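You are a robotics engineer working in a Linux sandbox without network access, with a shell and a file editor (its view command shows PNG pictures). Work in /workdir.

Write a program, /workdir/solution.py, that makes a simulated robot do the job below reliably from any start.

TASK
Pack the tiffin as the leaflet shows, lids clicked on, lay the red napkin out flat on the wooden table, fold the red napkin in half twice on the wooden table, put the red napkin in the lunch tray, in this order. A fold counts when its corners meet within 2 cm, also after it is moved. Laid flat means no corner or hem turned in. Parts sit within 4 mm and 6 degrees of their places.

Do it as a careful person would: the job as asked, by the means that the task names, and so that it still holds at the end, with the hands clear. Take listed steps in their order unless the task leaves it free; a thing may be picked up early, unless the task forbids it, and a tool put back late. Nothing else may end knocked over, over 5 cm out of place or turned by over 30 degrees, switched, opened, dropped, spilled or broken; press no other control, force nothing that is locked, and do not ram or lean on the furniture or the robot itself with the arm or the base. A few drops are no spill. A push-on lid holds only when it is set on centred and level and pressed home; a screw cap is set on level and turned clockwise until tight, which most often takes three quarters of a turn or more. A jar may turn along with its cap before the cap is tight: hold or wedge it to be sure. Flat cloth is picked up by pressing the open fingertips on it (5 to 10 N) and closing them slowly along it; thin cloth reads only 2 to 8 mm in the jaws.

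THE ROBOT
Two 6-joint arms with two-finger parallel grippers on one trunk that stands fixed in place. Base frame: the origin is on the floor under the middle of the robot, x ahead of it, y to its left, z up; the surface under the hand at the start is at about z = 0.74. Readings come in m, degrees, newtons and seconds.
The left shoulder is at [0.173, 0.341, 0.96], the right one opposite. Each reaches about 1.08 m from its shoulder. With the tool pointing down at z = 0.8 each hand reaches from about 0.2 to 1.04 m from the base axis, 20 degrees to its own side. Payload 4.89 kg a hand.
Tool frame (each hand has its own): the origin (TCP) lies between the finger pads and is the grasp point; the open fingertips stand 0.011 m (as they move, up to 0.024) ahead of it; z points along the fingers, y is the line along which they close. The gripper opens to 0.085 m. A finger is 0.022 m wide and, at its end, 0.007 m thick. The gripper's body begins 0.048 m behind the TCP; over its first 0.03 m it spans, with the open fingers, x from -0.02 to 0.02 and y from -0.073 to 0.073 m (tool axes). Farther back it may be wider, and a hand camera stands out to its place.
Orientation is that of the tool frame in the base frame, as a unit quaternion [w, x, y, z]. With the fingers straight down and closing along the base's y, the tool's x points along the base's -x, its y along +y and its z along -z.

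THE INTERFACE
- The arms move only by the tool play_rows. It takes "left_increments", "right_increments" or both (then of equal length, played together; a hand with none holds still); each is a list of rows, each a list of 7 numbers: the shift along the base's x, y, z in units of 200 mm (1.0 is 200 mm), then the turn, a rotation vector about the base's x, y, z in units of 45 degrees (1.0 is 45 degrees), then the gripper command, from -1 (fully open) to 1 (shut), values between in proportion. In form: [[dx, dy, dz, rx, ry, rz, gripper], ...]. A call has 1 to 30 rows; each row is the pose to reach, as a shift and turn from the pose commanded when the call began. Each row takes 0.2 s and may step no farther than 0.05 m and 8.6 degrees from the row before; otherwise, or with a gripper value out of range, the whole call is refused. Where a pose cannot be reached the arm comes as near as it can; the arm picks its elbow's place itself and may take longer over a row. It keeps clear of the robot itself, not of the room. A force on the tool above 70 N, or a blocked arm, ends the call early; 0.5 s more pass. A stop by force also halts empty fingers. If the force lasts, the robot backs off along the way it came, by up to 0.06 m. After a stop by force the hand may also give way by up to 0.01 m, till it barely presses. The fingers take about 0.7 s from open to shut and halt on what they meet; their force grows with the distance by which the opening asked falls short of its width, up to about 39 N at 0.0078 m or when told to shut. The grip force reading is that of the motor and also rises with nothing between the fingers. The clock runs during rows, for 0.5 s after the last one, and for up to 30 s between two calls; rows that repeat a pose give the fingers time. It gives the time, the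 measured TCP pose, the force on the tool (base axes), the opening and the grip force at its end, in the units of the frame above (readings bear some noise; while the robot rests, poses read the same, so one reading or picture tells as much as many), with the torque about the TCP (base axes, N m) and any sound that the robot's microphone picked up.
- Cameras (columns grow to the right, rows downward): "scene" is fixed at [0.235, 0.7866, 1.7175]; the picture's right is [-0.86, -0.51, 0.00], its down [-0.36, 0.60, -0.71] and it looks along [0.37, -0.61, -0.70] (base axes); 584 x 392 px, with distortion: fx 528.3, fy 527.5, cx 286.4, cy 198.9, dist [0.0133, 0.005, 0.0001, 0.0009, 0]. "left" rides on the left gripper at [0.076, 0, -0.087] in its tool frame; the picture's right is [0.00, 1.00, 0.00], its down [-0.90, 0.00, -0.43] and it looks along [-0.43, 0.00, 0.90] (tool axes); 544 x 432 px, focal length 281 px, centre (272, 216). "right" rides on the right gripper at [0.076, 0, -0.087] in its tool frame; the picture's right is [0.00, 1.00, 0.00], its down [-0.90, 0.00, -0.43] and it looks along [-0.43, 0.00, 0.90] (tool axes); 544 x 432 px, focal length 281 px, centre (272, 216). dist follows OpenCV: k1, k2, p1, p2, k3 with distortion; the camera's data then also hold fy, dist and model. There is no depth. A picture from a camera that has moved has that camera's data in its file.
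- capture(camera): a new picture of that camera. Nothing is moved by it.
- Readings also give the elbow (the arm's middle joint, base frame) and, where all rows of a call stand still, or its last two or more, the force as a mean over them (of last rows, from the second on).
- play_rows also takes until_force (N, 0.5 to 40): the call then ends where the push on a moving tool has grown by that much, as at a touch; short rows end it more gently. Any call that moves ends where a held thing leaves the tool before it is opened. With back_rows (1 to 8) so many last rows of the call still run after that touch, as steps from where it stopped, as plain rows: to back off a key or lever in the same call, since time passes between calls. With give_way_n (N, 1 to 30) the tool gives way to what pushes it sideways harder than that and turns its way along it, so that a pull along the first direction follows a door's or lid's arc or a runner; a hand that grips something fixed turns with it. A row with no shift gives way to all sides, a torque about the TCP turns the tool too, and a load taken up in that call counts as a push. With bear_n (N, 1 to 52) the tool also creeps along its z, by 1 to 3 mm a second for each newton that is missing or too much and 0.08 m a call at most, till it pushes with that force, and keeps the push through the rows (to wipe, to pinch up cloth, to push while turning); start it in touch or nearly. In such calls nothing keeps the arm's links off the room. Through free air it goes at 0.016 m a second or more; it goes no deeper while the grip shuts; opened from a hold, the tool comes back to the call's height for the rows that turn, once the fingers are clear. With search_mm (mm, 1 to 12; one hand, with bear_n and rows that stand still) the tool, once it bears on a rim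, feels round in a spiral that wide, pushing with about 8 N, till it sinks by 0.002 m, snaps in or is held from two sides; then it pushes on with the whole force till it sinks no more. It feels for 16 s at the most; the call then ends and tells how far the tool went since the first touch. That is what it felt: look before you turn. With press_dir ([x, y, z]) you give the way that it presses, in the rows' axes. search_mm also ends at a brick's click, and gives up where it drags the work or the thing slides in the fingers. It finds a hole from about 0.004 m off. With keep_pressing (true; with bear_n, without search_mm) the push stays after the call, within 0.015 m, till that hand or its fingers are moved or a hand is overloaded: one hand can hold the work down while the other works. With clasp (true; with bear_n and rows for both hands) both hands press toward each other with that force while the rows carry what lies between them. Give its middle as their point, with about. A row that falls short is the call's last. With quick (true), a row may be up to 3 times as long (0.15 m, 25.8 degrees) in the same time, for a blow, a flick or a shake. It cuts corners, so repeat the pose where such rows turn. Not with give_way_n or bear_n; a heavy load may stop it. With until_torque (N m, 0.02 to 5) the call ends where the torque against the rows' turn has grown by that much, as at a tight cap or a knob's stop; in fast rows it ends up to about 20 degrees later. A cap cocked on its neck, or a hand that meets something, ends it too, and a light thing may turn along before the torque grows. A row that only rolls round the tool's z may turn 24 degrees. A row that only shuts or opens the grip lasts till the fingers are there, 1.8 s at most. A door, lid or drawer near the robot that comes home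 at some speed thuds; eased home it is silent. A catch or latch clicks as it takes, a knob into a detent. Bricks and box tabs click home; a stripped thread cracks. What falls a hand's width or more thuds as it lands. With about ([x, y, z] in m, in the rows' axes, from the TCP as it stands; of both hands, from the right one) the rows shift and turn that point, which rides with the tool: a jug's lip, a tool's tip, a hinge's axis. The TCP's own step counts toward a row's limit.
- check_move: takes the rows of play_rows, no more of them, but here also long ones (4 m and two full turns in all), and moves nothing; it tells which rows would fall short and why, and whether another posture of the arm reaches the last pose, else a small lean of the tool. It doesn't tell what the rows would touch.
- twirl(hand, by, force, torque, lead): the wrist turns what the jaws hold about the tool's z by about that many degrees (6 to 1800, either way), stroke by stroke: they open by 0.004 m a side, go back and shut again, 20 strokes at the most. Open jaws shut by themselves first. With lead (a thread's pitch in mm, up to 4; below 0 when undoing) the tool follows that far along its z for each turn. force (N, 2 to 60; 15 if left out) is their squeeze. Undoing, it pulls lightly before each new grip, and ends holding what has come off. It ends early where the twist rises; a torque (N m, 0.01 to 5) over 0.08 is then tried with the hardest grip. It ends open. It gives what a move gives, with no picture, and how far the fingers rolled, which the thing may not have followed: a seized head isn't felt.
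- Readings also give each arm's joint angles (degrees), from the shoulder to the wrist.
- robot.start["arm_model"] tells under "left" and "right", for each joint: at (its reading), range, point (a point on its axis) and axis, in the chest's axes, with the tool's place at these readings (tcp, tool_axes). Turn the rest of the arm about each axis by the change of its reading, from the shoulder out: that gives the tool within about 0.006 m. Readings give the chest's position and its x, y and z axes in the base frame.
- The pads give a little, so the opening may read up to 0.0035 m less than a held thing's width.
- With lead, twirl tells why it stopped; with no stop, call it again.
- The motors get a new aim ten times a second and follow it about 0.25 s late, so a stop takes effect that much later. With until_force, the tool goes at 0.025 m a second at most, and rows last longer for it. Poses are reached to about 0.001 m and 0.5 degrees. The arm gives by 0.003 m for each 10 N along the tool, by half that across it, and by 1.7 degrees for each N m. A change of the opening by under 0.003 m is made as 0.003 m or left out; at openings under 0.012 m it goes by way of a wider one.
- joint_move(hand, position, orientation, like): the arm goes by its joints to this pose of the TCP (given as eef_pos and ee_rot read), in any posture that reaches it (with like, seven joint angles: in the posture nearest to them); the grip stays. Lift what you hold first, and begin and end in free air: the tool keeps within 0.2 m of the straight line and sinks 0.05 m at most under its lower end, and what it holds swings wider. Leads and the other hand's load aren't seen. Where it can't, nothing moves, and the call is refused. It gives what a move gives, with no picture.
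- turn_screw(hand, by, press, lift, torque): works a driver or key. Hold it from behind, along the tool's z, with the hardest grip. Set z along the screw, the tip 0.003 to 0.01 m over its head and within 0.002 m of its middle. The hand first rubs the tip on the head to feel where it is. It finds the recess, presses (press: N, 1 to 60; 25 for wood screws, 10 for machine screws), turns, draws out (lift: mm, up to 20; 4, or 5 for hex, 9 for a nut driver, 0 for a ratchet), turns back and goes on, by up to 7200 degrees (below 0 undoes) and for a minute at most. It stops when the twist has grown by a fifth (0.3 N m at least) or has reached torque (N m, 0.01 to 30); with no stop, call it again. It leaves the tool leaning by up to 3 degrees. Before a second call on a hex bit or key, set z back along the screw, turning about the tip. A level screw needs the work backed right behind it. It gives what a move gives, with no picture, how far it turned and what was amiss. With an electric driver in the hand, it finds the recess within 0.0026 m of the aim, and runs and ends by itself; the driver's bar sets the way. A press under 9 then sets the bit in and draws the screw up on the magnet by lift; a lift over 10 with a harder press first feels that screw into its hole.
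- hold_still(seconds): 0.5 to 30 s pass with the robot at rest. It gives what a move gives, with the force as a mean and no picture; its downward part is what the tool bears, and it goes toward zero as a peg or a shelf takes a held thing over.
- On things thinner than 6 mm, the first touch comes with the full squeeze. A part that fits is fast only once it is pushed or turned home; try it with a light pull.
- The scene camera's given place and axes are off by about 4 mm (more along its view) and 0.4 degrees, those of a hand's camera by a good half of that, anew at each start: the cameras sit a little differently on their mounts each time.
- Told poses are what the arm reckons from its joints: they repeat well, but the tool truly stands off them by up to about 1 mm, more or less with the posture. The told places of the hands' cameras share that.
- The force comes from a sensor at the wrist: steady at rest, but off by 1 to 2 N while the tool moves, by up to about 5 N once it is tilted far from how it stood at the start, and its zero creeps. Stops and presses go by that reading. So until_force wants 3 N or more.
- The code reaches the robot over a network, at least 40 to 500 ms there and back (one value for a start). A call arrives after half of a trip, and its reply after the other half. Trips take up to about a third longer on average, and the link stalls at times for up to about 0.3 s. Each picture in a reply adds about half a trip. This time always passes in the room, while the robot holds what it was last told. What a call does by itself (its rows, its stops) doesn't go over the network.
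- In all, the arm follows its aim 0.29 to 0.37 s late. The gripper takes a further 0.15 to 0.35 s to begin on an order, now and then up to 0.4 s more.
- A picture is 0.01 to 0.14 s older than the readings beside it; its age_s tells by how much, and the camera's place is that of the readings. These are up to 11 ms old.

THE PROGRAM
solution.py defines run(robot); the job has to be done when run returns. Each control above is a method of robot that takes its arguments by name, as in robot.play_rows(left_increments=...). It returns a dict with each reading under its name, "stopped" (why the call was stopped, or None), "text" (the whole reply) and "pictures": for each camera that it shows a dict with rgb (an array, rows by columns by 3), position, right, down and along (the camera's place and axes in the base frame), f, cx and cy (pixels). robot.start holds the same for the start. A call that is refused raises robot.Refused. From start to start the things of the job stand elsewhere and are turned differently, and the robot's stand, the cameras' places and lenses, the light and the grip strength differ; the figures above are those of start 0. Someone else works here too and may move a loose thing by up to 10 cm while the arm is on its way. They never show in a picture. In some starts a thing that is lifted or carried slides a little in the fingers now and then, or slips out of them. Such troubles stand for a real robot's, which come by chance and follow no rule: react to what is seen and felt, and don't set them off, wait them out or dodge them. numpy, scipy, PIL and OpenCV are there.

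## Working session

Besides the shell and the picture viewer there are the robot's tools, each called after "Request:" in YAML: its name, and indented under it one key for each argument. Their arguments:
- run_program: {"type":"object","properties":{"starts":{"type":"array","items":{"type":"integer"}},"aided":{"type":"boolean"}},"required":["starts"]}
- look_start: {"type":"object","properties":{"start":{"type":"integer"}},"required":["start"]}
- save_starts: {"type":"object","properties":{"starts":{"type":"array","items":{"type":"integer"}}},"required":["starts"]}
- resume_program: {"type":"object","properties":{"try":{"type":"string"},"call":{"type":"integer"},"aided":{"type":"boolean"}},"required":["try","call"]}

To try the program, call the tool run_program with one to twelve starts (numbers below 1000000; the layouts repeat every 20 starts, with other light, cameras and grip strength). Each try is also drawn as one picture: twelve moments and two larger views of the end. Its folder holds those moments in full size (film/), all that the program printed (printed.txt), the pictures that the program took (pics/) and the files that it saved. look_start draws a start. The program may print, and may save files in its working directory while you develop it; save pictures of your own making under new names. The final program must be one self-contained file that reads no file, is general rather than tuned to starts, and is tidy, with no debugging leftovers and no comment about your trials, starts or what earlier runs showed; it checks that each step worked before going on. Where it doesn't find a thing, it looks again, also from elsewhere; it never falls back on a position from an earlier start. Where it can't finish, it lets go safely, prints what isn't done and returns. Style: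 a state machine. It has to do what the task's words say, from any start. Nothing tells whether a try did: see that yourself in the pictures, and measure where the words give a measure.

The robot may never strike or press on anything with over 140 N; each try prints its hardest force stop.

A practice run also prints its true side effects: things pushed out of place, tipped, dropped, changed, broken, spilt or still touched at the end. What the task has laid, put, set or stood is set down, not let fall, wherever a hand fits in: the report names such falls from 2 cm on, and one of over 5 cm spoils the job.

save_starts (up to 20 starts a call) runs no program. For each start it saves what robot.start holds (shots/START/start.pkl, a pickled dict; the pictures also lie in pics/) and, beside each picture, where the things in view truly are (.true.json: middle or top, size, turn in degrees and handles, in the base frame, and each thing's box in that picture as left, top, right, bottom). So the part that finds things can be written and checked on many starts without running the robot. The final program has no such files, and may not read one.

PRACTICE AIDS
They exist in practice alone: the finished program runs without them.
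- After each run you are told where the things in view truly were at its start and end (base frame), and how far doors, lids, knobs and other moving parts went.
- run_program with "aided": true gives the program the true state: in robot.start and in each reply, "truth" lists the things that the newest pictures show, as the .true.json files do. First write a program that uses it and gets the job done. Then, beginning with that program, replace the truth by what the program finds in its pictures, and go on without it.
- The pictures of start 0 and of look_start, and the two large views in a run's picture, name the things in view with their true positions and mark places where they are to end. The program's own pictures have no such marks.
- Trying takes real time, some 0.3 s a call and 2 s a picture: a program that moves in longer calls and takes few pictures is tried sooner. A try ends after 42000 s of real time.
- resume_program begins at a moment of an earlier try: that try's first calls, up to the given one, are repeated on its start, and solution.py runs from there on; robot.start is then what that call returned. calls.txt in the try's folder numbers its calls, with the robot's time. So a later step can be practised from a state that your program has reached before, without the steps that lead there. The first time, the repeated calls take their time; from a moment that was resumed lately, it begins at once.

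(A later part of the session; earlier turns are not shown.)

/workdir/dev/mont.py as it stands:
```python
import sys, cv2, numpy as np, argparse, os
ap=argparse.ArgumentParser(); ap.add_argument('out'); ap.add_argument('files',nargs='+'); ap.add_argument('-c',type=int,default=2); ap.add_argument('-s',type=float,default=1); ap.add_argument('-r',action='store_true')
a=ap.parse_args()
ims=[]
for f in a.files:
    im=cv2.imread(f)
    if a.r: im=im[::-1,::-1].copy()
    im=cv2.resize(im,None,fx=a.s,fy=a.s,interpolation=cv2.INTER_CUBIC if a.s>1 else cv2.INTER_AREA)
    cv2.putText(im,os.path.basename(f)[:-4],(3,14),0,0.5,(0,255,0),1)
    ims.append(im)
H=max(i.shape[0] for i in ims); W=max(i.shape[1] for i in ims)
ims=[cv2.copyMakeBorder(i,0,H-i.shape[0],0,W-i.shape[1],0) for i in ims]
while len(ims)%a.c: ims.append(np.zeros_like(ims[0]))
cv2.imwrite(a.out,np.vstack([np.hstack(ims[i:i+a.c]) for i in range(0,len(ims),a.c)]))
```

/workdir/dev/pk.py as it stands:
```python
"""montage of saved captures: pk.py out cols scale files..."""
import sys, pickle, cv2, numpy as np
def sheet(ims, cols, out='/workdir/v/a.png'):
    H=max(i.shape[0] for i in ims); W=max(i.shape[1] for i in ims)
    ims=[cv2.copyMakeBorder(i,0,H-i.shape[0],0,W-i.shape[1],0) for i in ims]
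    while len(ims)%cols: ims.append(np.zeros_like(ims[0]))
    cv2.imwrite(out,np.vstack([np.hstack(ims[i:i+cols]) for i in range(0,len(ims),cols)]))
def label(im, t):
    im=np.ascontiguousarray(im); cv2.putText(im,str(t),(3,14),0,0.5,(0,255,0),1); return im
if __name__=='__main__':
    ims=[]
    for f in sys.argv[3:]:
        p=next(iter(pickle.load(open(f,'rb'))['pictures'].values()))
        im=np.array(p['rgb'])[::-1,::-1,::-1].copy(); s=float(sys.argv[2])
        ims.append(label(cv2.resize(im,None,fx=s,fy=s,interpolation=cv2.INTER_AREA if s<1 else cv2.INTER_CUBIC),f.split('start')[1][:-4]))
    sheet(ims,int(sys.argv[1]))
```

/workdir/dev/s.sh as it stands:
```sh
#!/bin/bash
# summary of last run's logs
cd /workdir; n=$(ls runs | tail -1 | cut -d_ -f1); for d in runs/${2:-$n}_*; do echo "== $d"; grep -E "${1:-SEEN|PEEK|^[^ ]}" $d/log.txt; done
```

Request:
run_program:
  starts: [0,1,4,9,2,5]
  aided: true

```text
start 0: the program ran to its end; ended at 220 s after 110 calls; force stops 0; side effects: none; picture: runs/045_start0/film.png
truly, at the start (base frame, m): bottom tiffin tin middle [0.676, 0.269, 0.771], turned -90.0 degrees; mini mayo tub middle [0.575, 0.343, 0.762], turned 104.0 degrees; cooling ring middle [0.681, 0.401, 0.758], turned -90.0 degrees; cutlet tin middle [0.814, 0.269, 0.773], turned -90.0 degrees; white tub lid middle [0.556, 0.26, 0.755], turned -48.0 degrees; tiffin lid middle [0.814, 0.399, 0.765], turned -90.0 degrees; red napkin middle [0.734, 0.007, 0.754], its own corners [[0.901, 0.091, 0.741], [0.894, -0.089, 0.744], [0.569, -0.078, 0.741], [0.573, 0.087, 0.742]], 40% lying open; wooden table top [0.892, 0.005, 0.74], turned -90.0 degrees; lunch tray top [0.665, -0.324, 0.744], turned -89.0 degrees; lunch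 tray middle [0.665, -0.324, 0.749], turned -89.0 degrees
truly, at the end (base frame, m): bottom tiffin tin middle [0.676, 0.269, 0.771], turned -90.0 degrees; mini mayo tub middle [0.575, 0.343, 0.762], turned 104.0 degrees; cooling ring middle [0.681, 0.401, 0.758], turned -90.0 degrees; cutlet tin middle [0.814, 0.269, 0.773], turned -90.0 degrees; white tub lid middle [0.556, 0.26, 0.755], turned -48.0 degrees; tiffin lid middle [0.814, 0.399, 0.765], turned -90.0 degrees; red napkin middle [0.643, 0.008, 0.743], its own corners [[0.723, 0.106, 0.741], [0.722, 0.1, 0.741], [0.755, 0.063, 0.741], [0.717, 0.087, 0.741]], 28% lying open; wooden table top [0.892, 0.005, 0.74], turned -90.0 degrees; lunch tray top [0.665, -0.324, 0.744], turned -89.0 degrees; lunch tray middle [0.665, -0.324, 0.749], turned -89.0 degrees; tiffin leaflet middle [1.081, 0.125, 0.873], turned -90.0 degrees; tiffin board middle [0.706, 0.333, 0.744], turned -90.0 degrees

start 1: the program ran to its end; ended at 287 s after 110 calls; force stops 0; side effects: none; picture: runs/045_start1/film.png
truly, at the start (base frame, m): bottom tiffin tin middle [0.576, 0.119, 0.771], turned -90.0 degrees; mini mayo tub middle [0.446, 0.218, 0.762], turned -34.0 degrees; cooling ring middle [0.581, 0.251, 0.758], turned -90.0 degrees; cutlet tin middle [0.714, 0.119, 0.773], turned -90.0 degrees; white tub lid middle [0.471, 0.113, 0.755], turned 20.0 degrees; tiffin lid middle [0.714, 0.249, 0.765], turned -90.0 degrees; red napkin middle [0.634, -0.143, 0.754], its own corners [[0.801, -0.059, 0.741], [0.794, -0.238, 0.744], [0.469, -0.228, 0.741], [0.473, -0.063, 0.742]], 40% lying open; wooden table top [0.793, -0.145, 0.74], turned -90.0 degrees; lunch tray top [0.591, -0.473, 0.744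], turned -90.0 degrees; tiffin board middle [0.606, 0.183, 0.744], turned -90.0 degrees; lunch tray middle [0.591, -0.473, 0.749], turned -90.0 degrees; tiffin leaflet middle [0.981, -0.025, 0.873], turned -90.0 degrees
truly, at the end (base frame, m): bottom tiffin tin middle [0.576, 0.119, 0.771], turned -90.0 degrees; mini mayo tub middle [0.446, 0.218, 0.762], turned -34.0 degrees; cooling ring middle [0.581, 0.251, 0.758], turned -90.0 degrees; cutlet tin middle [0.714, 0.119, 0.773], turned -90.0 degrees; white tub lid middle [0.471, 0.113, 0.755], turned 20.0 degrees; tiffin lid middle [0.714, 0.249, 0.765], turned -90.0 degrees; red napkin middle [0.503, -0.148, 0.743], its own corners [[0.603, -0.223, 0.741], [0.593, -0.224, 0.743], [0.584, -0.224, 0.741], [0.597, -0.212, 0.741]], 26% lying open; wooden table top [0.793, -0.145, 0.74], turned -90.0 degrees; lunch tray top [0.591, -0.473, 0.744], turned -90.0 degrees; lunch tray middle [0.591, -0.473, 0.749], turned -90.0 degrees; tiffin leaflet middle [0.981, -0.025, 0.873], turned -90.0 degrees; tiffin board middle [0.606, 0.183, 0.744], turned -90.0 degrees

start 4: the program ran to its end; ended at 158 s after 88 calls; force stops 0; side effects: lunch napkin is still touched; picture: runs/045_start4/film.png
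truly, at the start (base frame, m): bottom tiffin tin middle [0.724, 0.168, 0.771], turned -91.0 degrees; mini mayo tub middle [0.609, 0.326, 0.762], turned 130.0 degrees; cooling ring middle [0.732, 0.3, 0.758], turned -91.0 degrees; cutlet tin middle [0.862, 0.166, 0.773], turned -91.0 degrees; white tub lid middle [0.597, 0.097, 0.751], turned -172.0 degrees; tiffin lid middle [0.864, 0.296, 0.765], turned -91.0 degrees; red napkin middle [0.784, -0.093, 0.754], its own corners [[0.951, -0.009, 0.741], [0.944, -0.189, 0.744], [0.619, -0.178, 0.741], [0.623, -0.013, 0.742]], 40% lying open; wooden table top [0.942, -0.095, 0.74], turned -90.0 degrees; lunch tray top [0.741, -0.423, 0.744], turned -90.0 degrees; tiffin board middle [0.755, 0.232, 0.744], turned -91.0 degrees
truly, at the end (base frame, m): bottom tiffin tin middle [0.724, 0.168, 0.771], turned -91.0 degrees; mini mayo tub middle [0.609, 0.326, 0.762], turned 130.0 degrees; cooling ring middle [0.732, 0.3, 0.758], turned -91.0 degrees; cutlet tin middle [0.862, 0.166, 0.773], turned -91.0 degrees; white tub lid middle [0.597, 0.097, 0.751], turned -172.0 degrees; tiffin lid middle [0.864, 0.296, 0.765], turned -91.0 degrees; red napkin middle [0.743, -0.11, 0.843], its own corners [[0.908, -0.09, 0.741], [0.927, -0.117, 0.77], [0.57, -0.123, 0.766], [0.56, -0.105, 0.772]], 9% lying open; wooden table top [0.942, -0.095, 0.74], turned -90.0 degrees; tiffin leaflet middle [1.131, 0.025, 0.873], turned -90.0 degrees; lunch tray middle [0.741, -0.423, 0.749], turned -90.0 degrees; tiffin board middle [0.755, 0.232, 0.744], turned -91.0 degrees
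fold_once the napkin is not in the fingers

start 9: the program ran to its end; ended at 265 s after 130 calls; force stops 0; side effects: none; picture: runs/045_start9/film.png
truly, at the start (base frame, m): bottom tiffin tin middle [0.526, 0.319, 0.771], turned -90.0 degrees; mini mayo tub middle [0.425, 0.401, 0.762], turned -75.0 degrees; cooling ring middle [0.531, 0.451, 0.758], turned -90.0 degrees; cutlet tin middle [0.664, 0.319, 0.773], turned -90.0 degrees; white tub lid middle [0.389, 0.257, 0.751], turned -57.0 degrees; tiffin lid middle [0.664, 0.449, 0.765], turned -90.0 degrees; red napkin middle [0.584, 0.057, 0.754], its own corners [[0.751, 0.141, 0.741], [0.744, -0.039, 0.744], [0.419, -0.028, 0.741], [0.423, 0.137, 0.742]], 40% lying open; wooden table top [0.742, 0.055, 0.74], turned -90.0 degrees; lunch tray top [0.541, -0.273, 0.744], turned -90.0 degrees; tiffin board middle [0.556, 0.383, 0.744], turned -90.0 degrees; lunch tray middle [0.541, -0.273, 0.749], turned -90.0 degrees; tiffin leaflet middle [0.931, 0.175, 0.873], turned -90.0 degrees
truly, at the end (base frame, m): bottom tiffin tin middle [0.526, 0.319, 0.771], turned -90.0 degrees; mini mayo tub middle [0.425, 0.401, 0.762], turned -75.0 degrees; cooling ring middle [0.531, 0.451, 0.758], turned -90.0 degrees; cutlet tin middle [0.664, 0.319, 0.773], turned -90.0 degrees; white tub lid middle [0.389, 0.257, 0.751], turned -57.0 degrees; tiffin lid middle [0.664, 0.449, 0.765], turned -90.0 degrees; red napkin middle [0.498, 0.055, 0.744], its own corners [[0.585, 0.135, 0.745], [0.585, 0.136, 0.744], [0.587, 0.137, 0.741], [0.546, 0.137, 0.741]], 25% lying open; wooden table top [0.742, 0.055, 0.74], turned -90.0 degrees; lunch tray top [0.541, -0.273, 0.744], turned -90.0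 degrees; lunch tray middle [0.541, -0.273, 0.749], turned -90.0 degrees; tiffin leaflet middle [0.931, 0.175, 0.873], turned -90.0 degrees; tiffin board middle [0.556, 0.383, 0.744], turned -90.0 degrees

start 2: the program ran to its end; ended at 237 s after 110 calls; force stops 1, the hardest at 70 N; side effects: none; picture: runs/045_start2/film.png
truly, at the start (base frame, m): bottom tiffin tin middle [0.626, 0.169, 0.771], turned -90.0 degrees; mini mayo tub middle [0.539, 0.349, 0.762], turned -172.0 degrees; cooling ring middle [0.631, 0.301, 0.758], turned -90.0 degrees; cutlet tin middle [0.764, 0.169, 0.773], turned -90.0 degrees; white tub lid middle [0.492, 0.264, 0.755], turned -20.0 degrees; tiffin lid middle [0.764, 0.299, 0.765], turned -90.0 degrees; red napkin middle [0.684, -0.093, 0.754], its own corners [[0.851, -0.009, 0.741], [0.844, -0.188, 0.744], [0.519, -0.178, 0.741], [0.523, -0.013, 0.742]], 40% lying open; lunch tray top [0.641, -0.423, 0.744], turned -90.0 degrees; tiffin board middle [0.656, 0.233, 0.744], turned -90.0 degrees; lunch tray middle [0.641, -0.423, 0.749], turned -90.0 degrees
truly, at the end (base frame, m): bottom tiffin tin middle [0.626, 0.169, 0.771], turned -90.0 degrees; mini mayo tub middle [0.539, 0.349, 0.762], turned -172.0 degrees; cooling ring middle [0.631, 0.301, 0.758], turned -90.0 degrees; cutlet tin middle [0.764, 0.169, 0.773], turned -90.0 degrees; white tub lid middle [0.492, 0.264, 0.755], turned -20.0 degrees; tiffin lid middle [0.764, 0.299, 0.765], turned -90.0 degrees; red napkin middle [0.651, -0.121, 0.743], its own corners [[0.806, -0.199, 0.741], [0.806, -0.198, 0.742], [0.507, -0.212, 0.742], [0.505, -0.206, 0.741]], 42% lying open; wooden table top [0.843, -0.095, 0.74], turned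 -90.0 degrees; lunch tray top [0.641, -0.423, 0.744], turned -90.0 degrees; lunch tray middle [0.641, -0.423, 0.749], turned -90.0 degrees; tiffin board middle [0.656, 0.233, 0.744], turned -90.0 degrees; tiffin leaflet middle [1.031, 0.025, 0.873], turned -90.0 degrees
fold_twice the napkin is not in the fingers

start 5: the program ran to its end; ended at 150 s after 84 calls; force stops 0; side effects: lunch napkin is still touched; picture: runs/045_start5/film.png
truly, at the start (base frame, m): bottom tiffin tin middle [0.726, 0.277, 0.771], turned -90.0 degrees; mini mayo tub middle [0.581, 0.424, 0.759], turned 161.0 degrees; cooling ring middle [0.731, 0.409, 0.758], turned -90.0 degrees; cutlet tin middle [0.864, 0.277, 0.773], turned -90.0 degrees; white tub lid middle [0.592, 0.307, 0.755], turned -14.0 degrees; tiffin lid middle [0.864, 0.407, 0.765], turned -90.0 degrees; red napkin middle [0.784, 0.007, 0.754], its own corners [[0.951, 0.091, 0.741], [0.944, -0.089, 0.744], [0.619, -0.078, 0.741], [0.623, 0.087, 0.742]], 40% lying open; wooden table top [0.942, 0.005, 0.74], turned -90.0 degrees; lunch tray top [0.741, -0.323, 0.744], turned -90.0 degrees; lunch tray middle [0.741, -0.323, 0.749], turned -90.0 degrees; tiffin board middle [0.756, 0.341, 0.744], turned -90.0 degrees
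truly, at the end (base frame, m): bottom tiffin tin middle [0.726, 0.277, 0.771], turned -90.0 degrees; mini mayo tub middle [0.581, 0.424, 0.759], turned 161.0 degrees; cooling ring middle [0.731, 0.409, 0.758], turned -90.0 degrees; cutlet tin middle [0.864, 0.277, 0.773], turned -90.0 degrees; white tub lid middle [0.592, 0.307, 0.755], turned -14.0 degrees; tiffin lid middle [0.864, 0.407, 0.765], turned -90.0 degrees; red napkin middle [0.746, 0.127, 0.842], its own corners [[0.93, 0.13, 0.763], [0.919, 0.13, 0.76], [0.564, 0.12, 0.764], [0.578, 0.159, 0.764]], 10% lying open; wooden table top [0.942, 0.005, 0.74], turned -90.0 degrees; lunch tray top [0.741, -0.323, 0.744], turned -90.0 degrees; tiffin leaflet middle [1.131, 0.125, 0.873], turned -90.0 degrees; tiffin board middle [0.756, 0.341, 0.744], turned -90.0 degrees
fold_once a hand cannot get to where it should
```

```bash
cd /workdir && dev/s.sh "SEEN|PEEK ([a-z]*[12]|pulled)|^ K|^[^ ]" | grep -vE "open 0.(4|6.) " | sed 's/ pic.*//; s/SEEN.*share/S/; s/dents.*|//'; python3 dev/mont.py v/a.png $(for s in 0 1 2 4 5 9; do ls runs/045_start$s/sheet_*.png | tail -n 2; done) -c 6 -s 0.55
```

```text
== runs/045_start0
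 K {'way': -1, 'drift': 0.025, 'roll1': 40, 'h1': 0.012, 'rise1': 0.01, 'roll2': 40, 'h2': 0.016, 'rise2': 0.01}
 S 0.989 sides [348. 348. 343. 352.]  TRUE 378,173,1 375,-178,1 22,-183,1 25,167,7 top 7 open 0.98 DIAG 12
 PEEK up1 378,0,26 372,-1,29 20,-14,26 24,9,31 top 204 open 0.07 PAIRS 7 24 gaps 0.0019 0.0019
 PEEK down1 376,104,1 374,99,1 20,102,1 25,98,8 top 25 open 0.5 PAIRS 5 9 gaps 0.0019 0.0019
 S 0.505 sides [174. 356. 175. 351.]  TRUE 376,104,1 374,99,1 20,102,1 25,98,8 top 14 open 0.5 PAIRS 5 9
 PEEK pinch2 337,115,1 339,109,1 57,113,1 65,107,7 top 34 open 0.41 PAIRS 6 12 gaps 0.0739 0.0035
 PEEK up2 232,101,50 227,93,48 195,68,13 191,90,45 top 220 open 0.06 SPREAD 62 gaps 0.0026 0.0035
 PEEK down2 223,112,1 223,106,1 256,69,1 217,93,1 top 40 open 0.27 SPREAD 54 gaps 0.0026 0.0035
 S 0.280 sides [201. 170. 176. 211.]  TRUE 224,112,1 223,106,1 256,69,1 218,93,1 top 22 open 0.28 SPREAD 54
== runs/045_start1
 K {'drift': 0.025}
 S 0.990 sides [348. 347. 343. 352.]  TRUE 375,178,1 376,-175,1 24,-183,1 23,168,6 top 6 open 0.98 DIAG 11
 PEEK up1 377,8,28 371,6,27 17,-10,27 23,10,32 top 205 open 0.08 PAIRS 6 21 gaps 0.002 0.002
 PEEK down1 380,-92,1 374,-102,1 16,-104,1 24,-92,1 top 20 open 0.5 PAIRS 12 14 gaps 0.002 0.002
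 S 0.507 sides [175. 358. 174. 354.]  TRUE 370,-96,1 365,-100,1 9,-82,2 18,-77,1 top 11 open 0.51 PAIRS 6 10
 PEEK pinch2 343,-84,1 333,-80,2 48,-77,1 51,-71,1 top 31 open 0.41 PAIRS 11 7 gaps 0.0808 0.0825
 PEEK up2 200,-82,29 201,-85,43 175,-79,40 192,-70,34 top 216 open 0.05 SPREAD 27 gaps 0.0024 0.0027
 PEEK down2 231,-88,1 225,-87,3 211,-86,1 225,-76,1 top 38 open 0.23 SPREAD 20 gaps 0.0027 0.0027
 S 0.261 sides [178. 187. 179. 173.]  TRUE 201,-68,1 191,-69,3 182,-69,1 195,-57,1 top 20 open 0.26 SPREAD 19
== runs/045_start2
 K {'pull': 0.015, 'h1': 0.008, 'f2': 32, 'h2': 0.015}
 S 0.991 sides [347. 348. 344. 353.]  TRUE 377,175,1 372,-177,1 19,-181,1 25,170,7 top 7 open 0.98 DIAG 14
 PEEK pulled 372,178,1 374,-179,1 15,-177,1 16,179,9 top 9 open 1.0 DIAG -3 gaps 0.0144 0.0144
 S 1.005 sides [348. 348. 352. 353.]  TRUE 372,178,1 371,-174,1 14,-176,1 16,179,9 top 9 open 1.0 DIAG 3
 PEEK up1 377,3,27 373,-2,31 21,-12,27 21,11,30 top 204 open 0.09 PAIRS 8 23 gaps 0.0024 0.002
 PEEK down1 378,-98,1 378,-102,1 19,-105,1 21,-98,1 top 24 open 0.48 PAIRS 4 7 gaps 0.0024 0.002
 S 0.505 sides [174. 356. 176. 350.]  TRUE 380,-92,1 381,-91,1 23,-105,2 23,-99,1 top 11 open 0.5 PAIRS 1 6
 PEEK pinch2 355,-91,1 354,-90,2 56,-104,2 55,-98,1 top 30 open 0.42 PAIRS 2 6 gaps 0.088 0.088
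fold_twice the napkin is not in the fingers
== runs/045_start4
 K {'pull': 0.008, 'f2': 10, 'roll1': 40, 'h1': 0.012, 'rise1': 0.01}
 S 0.992 sides [348. 350. 344. 352.]  TRUE 376,177,1 380,-174,1 26,-186,1 24,163,7 top 7 open 0.97 DIAG 14
 PEEK pulled 376,174,1 385,-181,1 26,-187,1 20,168,10 top 10 open 1.0 DIAG -2 gaps 0.0136 0.0139
 S 1.010 sides [350. 351. 351. 353.]  TRUE 376,175,1 384,-177,1 26,-187,1 20,167,9 top 9 open 1.0 DIAG 3
fold_once the napkin is not in the fingers
== runs/045_start5
 K {'way': -1, 'gap2': 0.06, 'roll1': 40, 'h1': 0.012, 'rise1': 0.01, 'roll2': 40, 'h2': 0.016, 'rise2': 0.01}
 S 0.983 sides [349. 346. 341. 350.]  TRUE 378,176,1 374,-175,1 23,-179,1 25,171,5 top 6 open 0.97 DIAG 11
 PEEK up1 378,5,29 370,5,27 13,-2,32 27,26,33 top 204 open 0.09 PAIRS 8 31 gaps 0.0019 0.0019
fold_once a hand cannot get to where it should
== runs/045_start9
 K {'pull': 0.008, 'way': -1, 'roll2': 40, 'h2': 0.016, 'rise2': 0.01}
 S 0.487 sides [250. 346.  63. 367.]  TRUE 373,179,1 399,-70,2 67,-67,1 72,96,1 top 32 open 0.49 DIAG 26
 S 0.984 sides [350. 353. 346. 340.]  TRUE 374,171,2 375,-176,1 23,-182,1 23,169,5 top 10 open 0.97 DIAG 5
 PEEK pulled 377,179,2 374,-174,1 18,-187,1 24,168,5 top 10 open 0.98 DIAG 23 gaps 0.0139 0.0145
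 S 0.976 sides [348. 344. 343. 345.]  TRUE 375,177,4 374,-173,1 22,-181,1 24,168,5 top 8 open 0.98 DIAG 14
 PEEK up1 372,8,31 368,-2,26 13,-5,28 21,15,33 top 204 open 0.09 PAIRS 12 22 gaps 0.002 0.002
 PEEK down1 374,99,1 370,100,1 12,102,1 22,100,6 top 21 open 0.48 PAIRS 4 11 gaps 0.002 0.002
 S 0.504 sides [176. 348. 173. 360.]  TRUE 379,84,2 375,88,1 17,104,1 27,101,7 top 10 open 0.51 PAIRS 6 12
 PEEK pinch2 348,83,2 348,86,1 48,103,1 57,99,6 top 31 open 0.43 PAIRS 3 11 gaps 0.0881 0.0881
 PEEK up2 208,96,36 206,95,35 177,100,34 168,93,45 top 211 open 0.06 SPREAD 41 gaps 0.0023 0.0026
 PEEK down2 233,95,5 233,95,4 236,97,1 195,96,1 top 34 open 0.24 SPREAD 41 gaps 0.0023 0.0026
 S 0.252 sides [175. 177. 178. 173.]  TRUE 234,94,5 234,95,4 236,96,1 195,96,1 top 17 open 0.25 SPREAD 41
```

View /workdir/v/a.png

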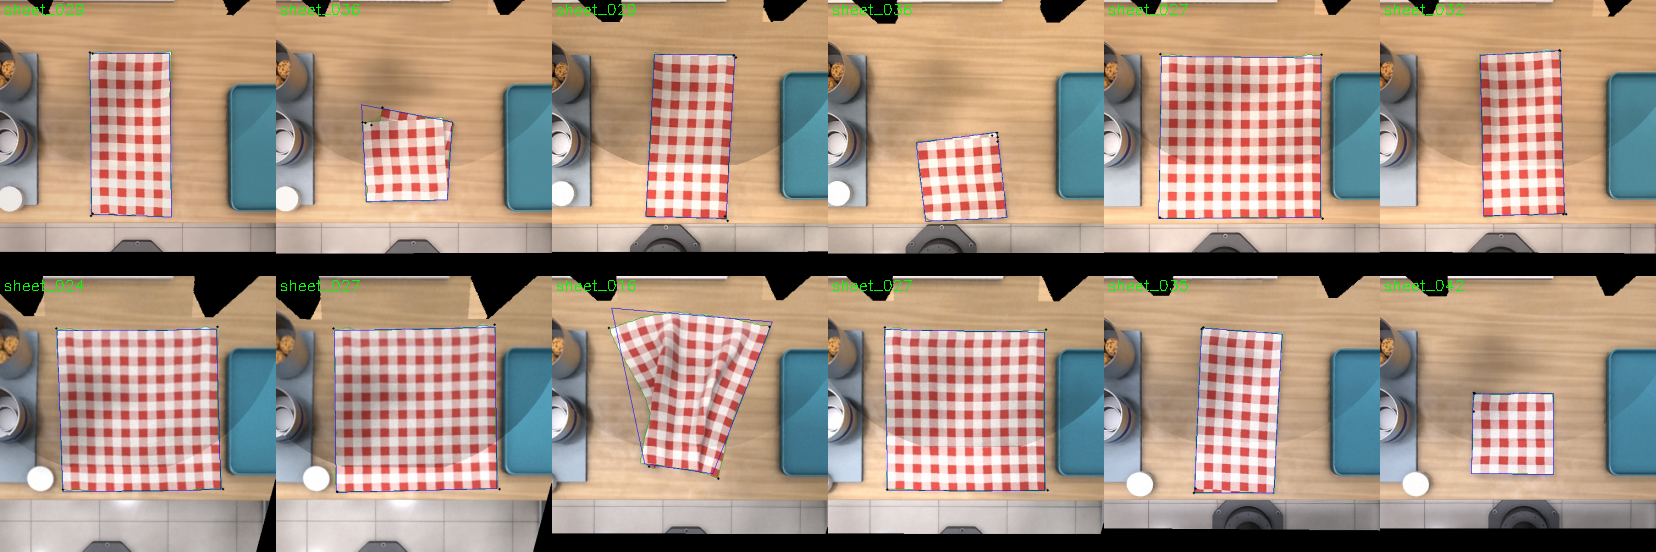

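```bash
cd /workdir && for s in 0 1 9; do grep -B8 "PEEK pinch2" runs/045_start$s/log.txt | cut -c1-170; done; tail -n 8 runs/045_start4/log.txt | cut -c1-170; python3 dev/pk.py 4 0.7 runs/045_start0/cap_03[1234].pkl runs/045_start1/cap_03[1234].pkl
```

```text
      t=139.9 l p=[0.6986, 0.0807, 0.7572] e=[ 1.6 -0.6 -9.8] F=[-0.1, 0.7, 18.2] g=0.0723/7.7 {'bear_n': 20}   
      t=139.9 r p=[0.695, -0.061, 0.7576] e=[ 0.2  0.8 -9.4] F=[-2.7, 0.0, 20.2] g=0.073/7.5 {'bear_n': 20}   
      t=192.2 l p=[0.6991, 0.0793, 0.7316] e=[  0.5  -1.4 -25.6] F=[-0.2, -1.8, 21.2] g=0.0749/7.1 {'bear_n': 20}   
      t=192.2 r p=[0.6962, -0.0615, 0.7661] e=[ 1.2 -0.5  8.5] F=[-0.4, -0.2, 19.6] g=0.0131/1.2 {'bear_n': 20}   
      t=198.4 l p=[0.6983, 0.0796, 0.7317] e=[-0.8  0.3  0.1] F=[-2.0, -2.0, 11.2] g=0.0739/6.2 {'bear_n': 10}   
      t=198.4 r p=[0.6957, -0.0614, 0.7667] e=[-0.5  0.1  0.6] F=[0.1, 0.7, 9.7] g=0.0035/6.4 {'bear_n': 10}   
  pic 31 left
  pic 32 right
 PEEK pinch2 337,115,1 339,109,1 57,113,1 65,107,7 top 34 open 0.41 PAIRS 6 12 gaps 0.0739 0.0035 pic 32 call 95
      t=179.9 l p=[0.5982, -0.0854, 0.7568] e=[  1.7  -0.8 -10.2] F=[-1.5, -0.2, 15.2] g=0.0728/6.5 {'bear_n': 20}   
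      t=179.9 r p=[0.5963, -0.2271, 0.758] e=[ 1.4  0.6 -9. ] F=[-2.5, 1.8, 20.9] g=0.0716/8.3 {'bear_n': 20}   
      t=251.4 l p=[0.5985, -0.0855, 0.7281] e=[  0.3  -0.1 -28.7] F=[0.2, -0.9, 22.1] g=0.0848/6.8 {'bear_n': 20}   
      t=251.4 r p=[0.5974, -0.2267, 0.7272] e=[  1.1   0.4 -30.8] F=[5.0, 1.2, 20.0] g=0.086/5.2 {'bear_n': 20}   
      t=257.9 l p=[0.5976, -0.0858, 0.7294] e=[-0.9 -0.3  1.3] F=[-0.4, -1.6, 9.5] g=0.0808/4.4 {'bear_n': 10}   
      t=257.9 r p=[0.596, -0.227, 0.7287] e=[-1.4 -0.3  1.5] F=[-0.2, 1.4, 10.2] g=0.0825/4.6 {'bear_n': 10}   
  pic 31 left
  pic 32 right
 PEEK pinch2 343,-84,1 333,-80,2 48,-77,1 51,-71,1 top 31 open 0.41 PAIRS 11 7 gaps 0.0808 0.0825 pic 32 call 95
      t=169.5 l p=[0.5487, 0.1209, 0.7564] e=[  1.3  -0.3 -10.6] F=[-0.7, 0.6, 18.2] g=0.0739/7.7 {'bear_n': 20}   
      t=169.5 r p=[0.5434, -0.0215, 0.7563] e=[  1.    0.3 -10.7] F=[-0.7, -0.3, 16.9] g=0.0739/6.9 {'bear_n': 20}   
      t=236.2 l p=[0.5485, 0.1205, 0.7264] e=[ -0.2  -0.4 -30. ] F=[4.4, -1.8, 13.6] g=0.0881/0.1 {'bear_n': 20}   
      t=236.2 r p=[0.5433, -0.0209, 0.7263] e=[ -0.1   0.6 -30. ] F=[0.2, 2.2, 21.8] g=0.0881/0.1 {'bear_n': 20}   
      t=242.3 l p=[0.5487, 0.1205, 0.7291] e=[0.2 0.  2.7] F=[1.8, -0.2, 10.1] g=0.0881/0.0 {'bear_n': 10}   
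      t=242.3 r p=[0.5432, -0.0213, 0.7298] e=[-0.1 -0.4  3.5] F=[0.7, 0.2, 10.5] g=0.0881/0.0 {'bear_n': 10}   
  pic 37 left
  pic 38 right
 PEEK pinch2 348,83,2 348,86,1 48,103,1 57,99,6 top 31 open 0.43 PAIRS 3 11 gaps 0.0881 0.0881 pic 38 call 115
      t=143.3 r p=[0.909, -0.1126, 0.7663] e=[ 0.5 -0.2 -7.8] F=[-1.1, -1.4, 7.3] g=0.0364/0.2 {'bear_n': 6}   
      t=152.7 l p=[0.5876, -0.1166, 0.7667] e=[ 0.4 -0.8  1.4] F=[1.0, -1.1, 6.5] g=0.0129/0.8 {'bear_n': 6}   
      t=152.7 r p=[0.9086, -0.112, 0.7675] e=[-0.4  0.6  1.2] F=[-1.2, -0.9, 6.9] g=0.0133/0.3 {'bear_n': 6}   
      t=154.8 l p=[0.5874, -0.1164, 0.7665] e=[-0.2  0.2 -0.2] F=[0.2, -0.8, 3.2] g=0.002/32.9 {'bear_n': 3}   
      t=154.8 r p=[0.9088, -0.1127, 0.7676] e=[ 0.2 -0.7  0.1] F=[0.8, -0.5, 3.1] g=0.0003/32.8 {'bear_n': 3}   
      t=158.2 l p=[0.5852, -0.1095, 0.9544] e=[-0.6  0.7 -2.1] F=[0.3, -1.0, -1.1] g=0.002/33.1    
      t=158.2 r p=[0.9077, -0.1103, 0.955] e=[-0.2 -0.1 -2. ] F=[0.5, -0.6, 0.2] g=0.0003/32.7    
fold_once the napkin is not in the fingers
```

View /workdir/v/a.png

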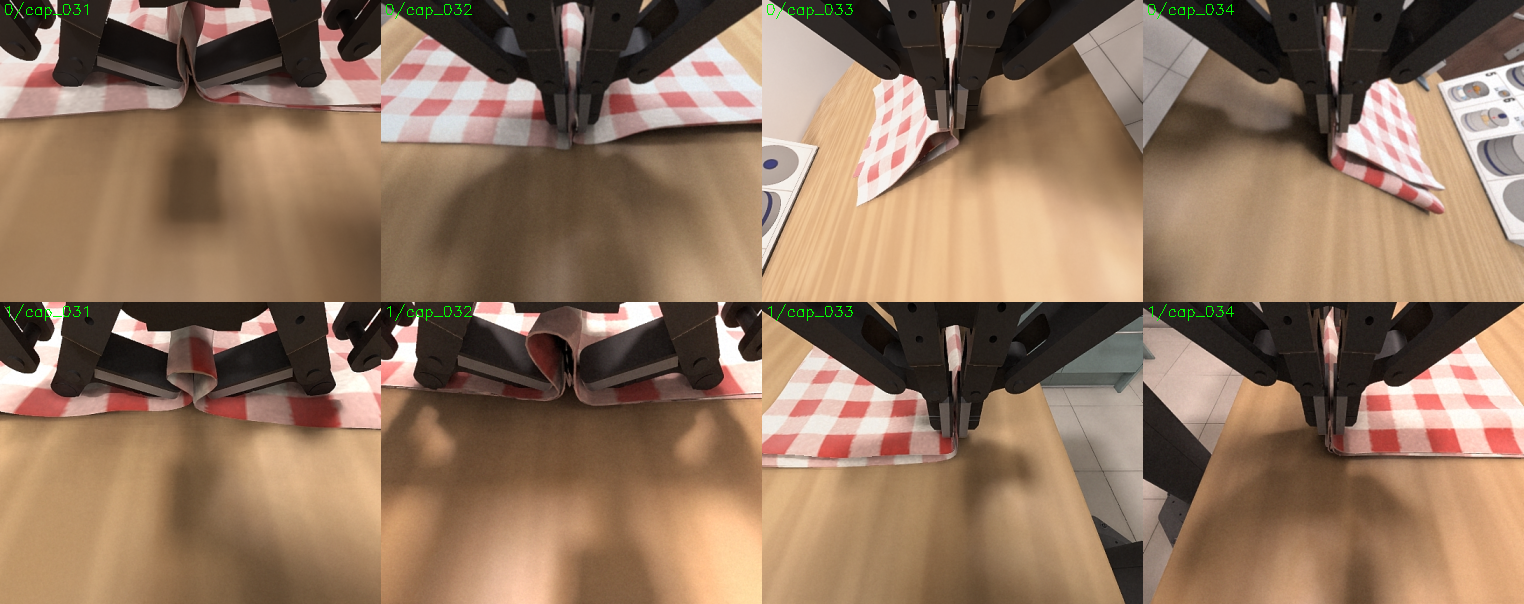

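```bash
cd /workdir && for s in 9 0; do grep -A14 -m1 "likeness" runs/045_start$s/log.txt | cut -c1-150; done; python3 - <<'E'
import cv2,glob
from dev.pk import sheet
ims=[cv2.resize(cv2.imread(sorted(glob.glob(f'runs/045_start{s}/sheet_*.png'))[k])[30:170,150:420],None,fx=2.5,fy=2.5) for s in (9,0) for k in (0,1)]
sheet(ims,2)
E
```

```text
  likeness 0.96 [ 1.2 -2.4]
      t=45.3 l p=[0.7408, 0.1227, 0.7748] e=[ 0.4 -0.1  0.5] F=[1.2, 0.7, 0.0] g=0.0/19.8    
      t=45.3 r p=[0.7373, -0.0212, 0.7742] e=[ 0.5  0.5 -0.1] F=[0.7, -0.2, 1.6] g=0.0/18.4    
      t=47.2 l p=[0.7407, 0.1228, 0.7658] e=[ 0.3  0.  -8.5] F=[0.6, 0.7, 2.1] g=0.0/20.0 {'bear_n': 4}   
      t=47.2 r p=[0.7369, -0.0214, 0.7704] e=[ 0.1  0.3 -3.9] F=[0.9, 0.2, 1.2] g=0.0/18.3 {'bear_n': 4}   
      t=50.4 l p=[0.7234, 0.1958, 0.7658] e=[0.3 0.2 0. ] F=[2.0, -0.9, 2.5] g=0.0/19.7 {'bear_n': 4}   
      t=50.4 r p=[0.7234, -0.1133, 0.7658] e=[ 0.5  0.1 -4.6] F=[0.2, 2.0, 4.0] g=0.0/18.5 {'bear_n': 4}   
      t=51.9 l p=[0.7236, 0.1962, 0.7665] e=[0.2 0.4 0.7] F=[2.2, 0.5, 4.6] g=0.0145/0.1    
      t=51.9 r p=[0.7231, -0.1141, 0.7665] e=[-0.3 -0.8  0.7] F=[1.6, 1.0, 4.5] g=0.0145/0.1    
      t=53.7 l p=[0.7226, 0.1954, 0.8244] e=[-0.8 -0.4 -1.4] F=[1.1, 0.3, -0.5] g=0.0139/0.1    
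      t=53.7 r p=[0.7227, -0.114, 0.8242] e=[-0.7 -0.7 -1.6] F=[0.3, -0.2, 1.1] g=0.0139/0.1    
      t=55.0 l p=[0.723, 0.1955, 0.9099] e=[ 0.4  0.1 -0.1] F=[0.7, 0.1, 0.1] g=0.0139/0.0    
      t=55.0 r p=[0.7228, -0.1139, 0.9099] e=[ 0.1  0.1 -0.1] F=[0.3, -0.3, 0.7] g=0.0139/0.1    
      t=57.7 l p=[0.499, 0.041, 1.014] e=[-0.3  0.1  0.4] F=[0.8, 0.8, 1.0] g=0.0851/0.1    
      t=57.7 r p=[0.4511, -0.3586, 1.0105] e=[0.1 0.5 0.5] F=[0.2, 0.2, 0.1] g=0.0851/0.1    
  likeness 0.94 [ 0.  -1.2]
      t=37.9 l p=[0.891, 0.0738, 0.7742] e=[ 0.2  0.2 -0.1] F=[0.3, -0.4, -0.4] g=0.0/31.5    
      t=37.9 r p=[0.8872, -0.071, 0.7746] e=[ 0.  -0.1  0.3] F=[-1.1, -0.6, 0.2] g=0.0/27.8    
      t=39.8 l p=[0.8912, 0.0737, 0.7667] e=[ 0.4  0.1 -7.6] F=[-1.4, 0.4, 5.5] g=0.0/31.0 {'bear_n': 4}   
      t=39.8 r p=[0.8873, -0.0708, 0.7676] e=[ 0.1  0.1 -6.7] F=[-0.4, -1.0, 2.5] g=0.0/27.1 {'bear_n': 4}   
      t=42.9 l p=[0.8713, 0.1483, 0.7669] e=[ 0.1 -0.6  0.2] F=[0.3, -1.7, 3.5] g=0.0/30.9 {'bear_n': 4}   
      t=42.9 r p=[0.8714, -0.1602, 0.7673] e=[ 0.5  0.2 -0.3] F=[0.2, 0.4, 3.9] g=0.0/27.3 {'bear_n': 4}   
      t=44.6 l p=[0.8714, 0.1492, 0.768] e=[0.1 0.9 1.1] F=[0.0, 0.8, 6.8] g=0.0144/0.2    
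      t=44.6 r p=[0.871, -0.161, 0.7686] e=[-0.4 -0.8  1.3] F=[0.0, -1.2, 4.8] g=0.0141/0.1    
      t=46.4 l p=[0.871, 0.1487, 0.8245] e=[-0.3  0.4 -2.4] F=[0.2, -1.3, -1.4] g=0.0141/0.0    
      t=46.4 r p=[0.8707, -0.1609, 0.8248] e=[-0.3  0.1 -3.8] F=[-0.4, -0.3, -0.6] g=0.0141/0.1    
      t=47.7 l p=[0.8711, 0.1486, 0.9102] e=[ 0.1 -0.1  0.2] F=[0.0, -0.1, -1.4] g=0.0141/0.0    
      t=47.7 r p=[0.871, -0.1611, 0.91] e=[ 0.3 -0.2  0. ] F=[-0.4, -0.4, -1.3] g=0.0141/0.1    
      t=51.1 l p=[0.6481, -0.0051, 1.0141] e=[0.8 0.8 0.5] F=[0.1, 0.3, -0.6] g=0.0851/0.2    
      t=51.1 r p=[0.5988, -0.4055, 1.0103] e=[-0.2  0.4  0.3] F=[0.0, 0.4, -0.3] g=0.0848/0.0    
```

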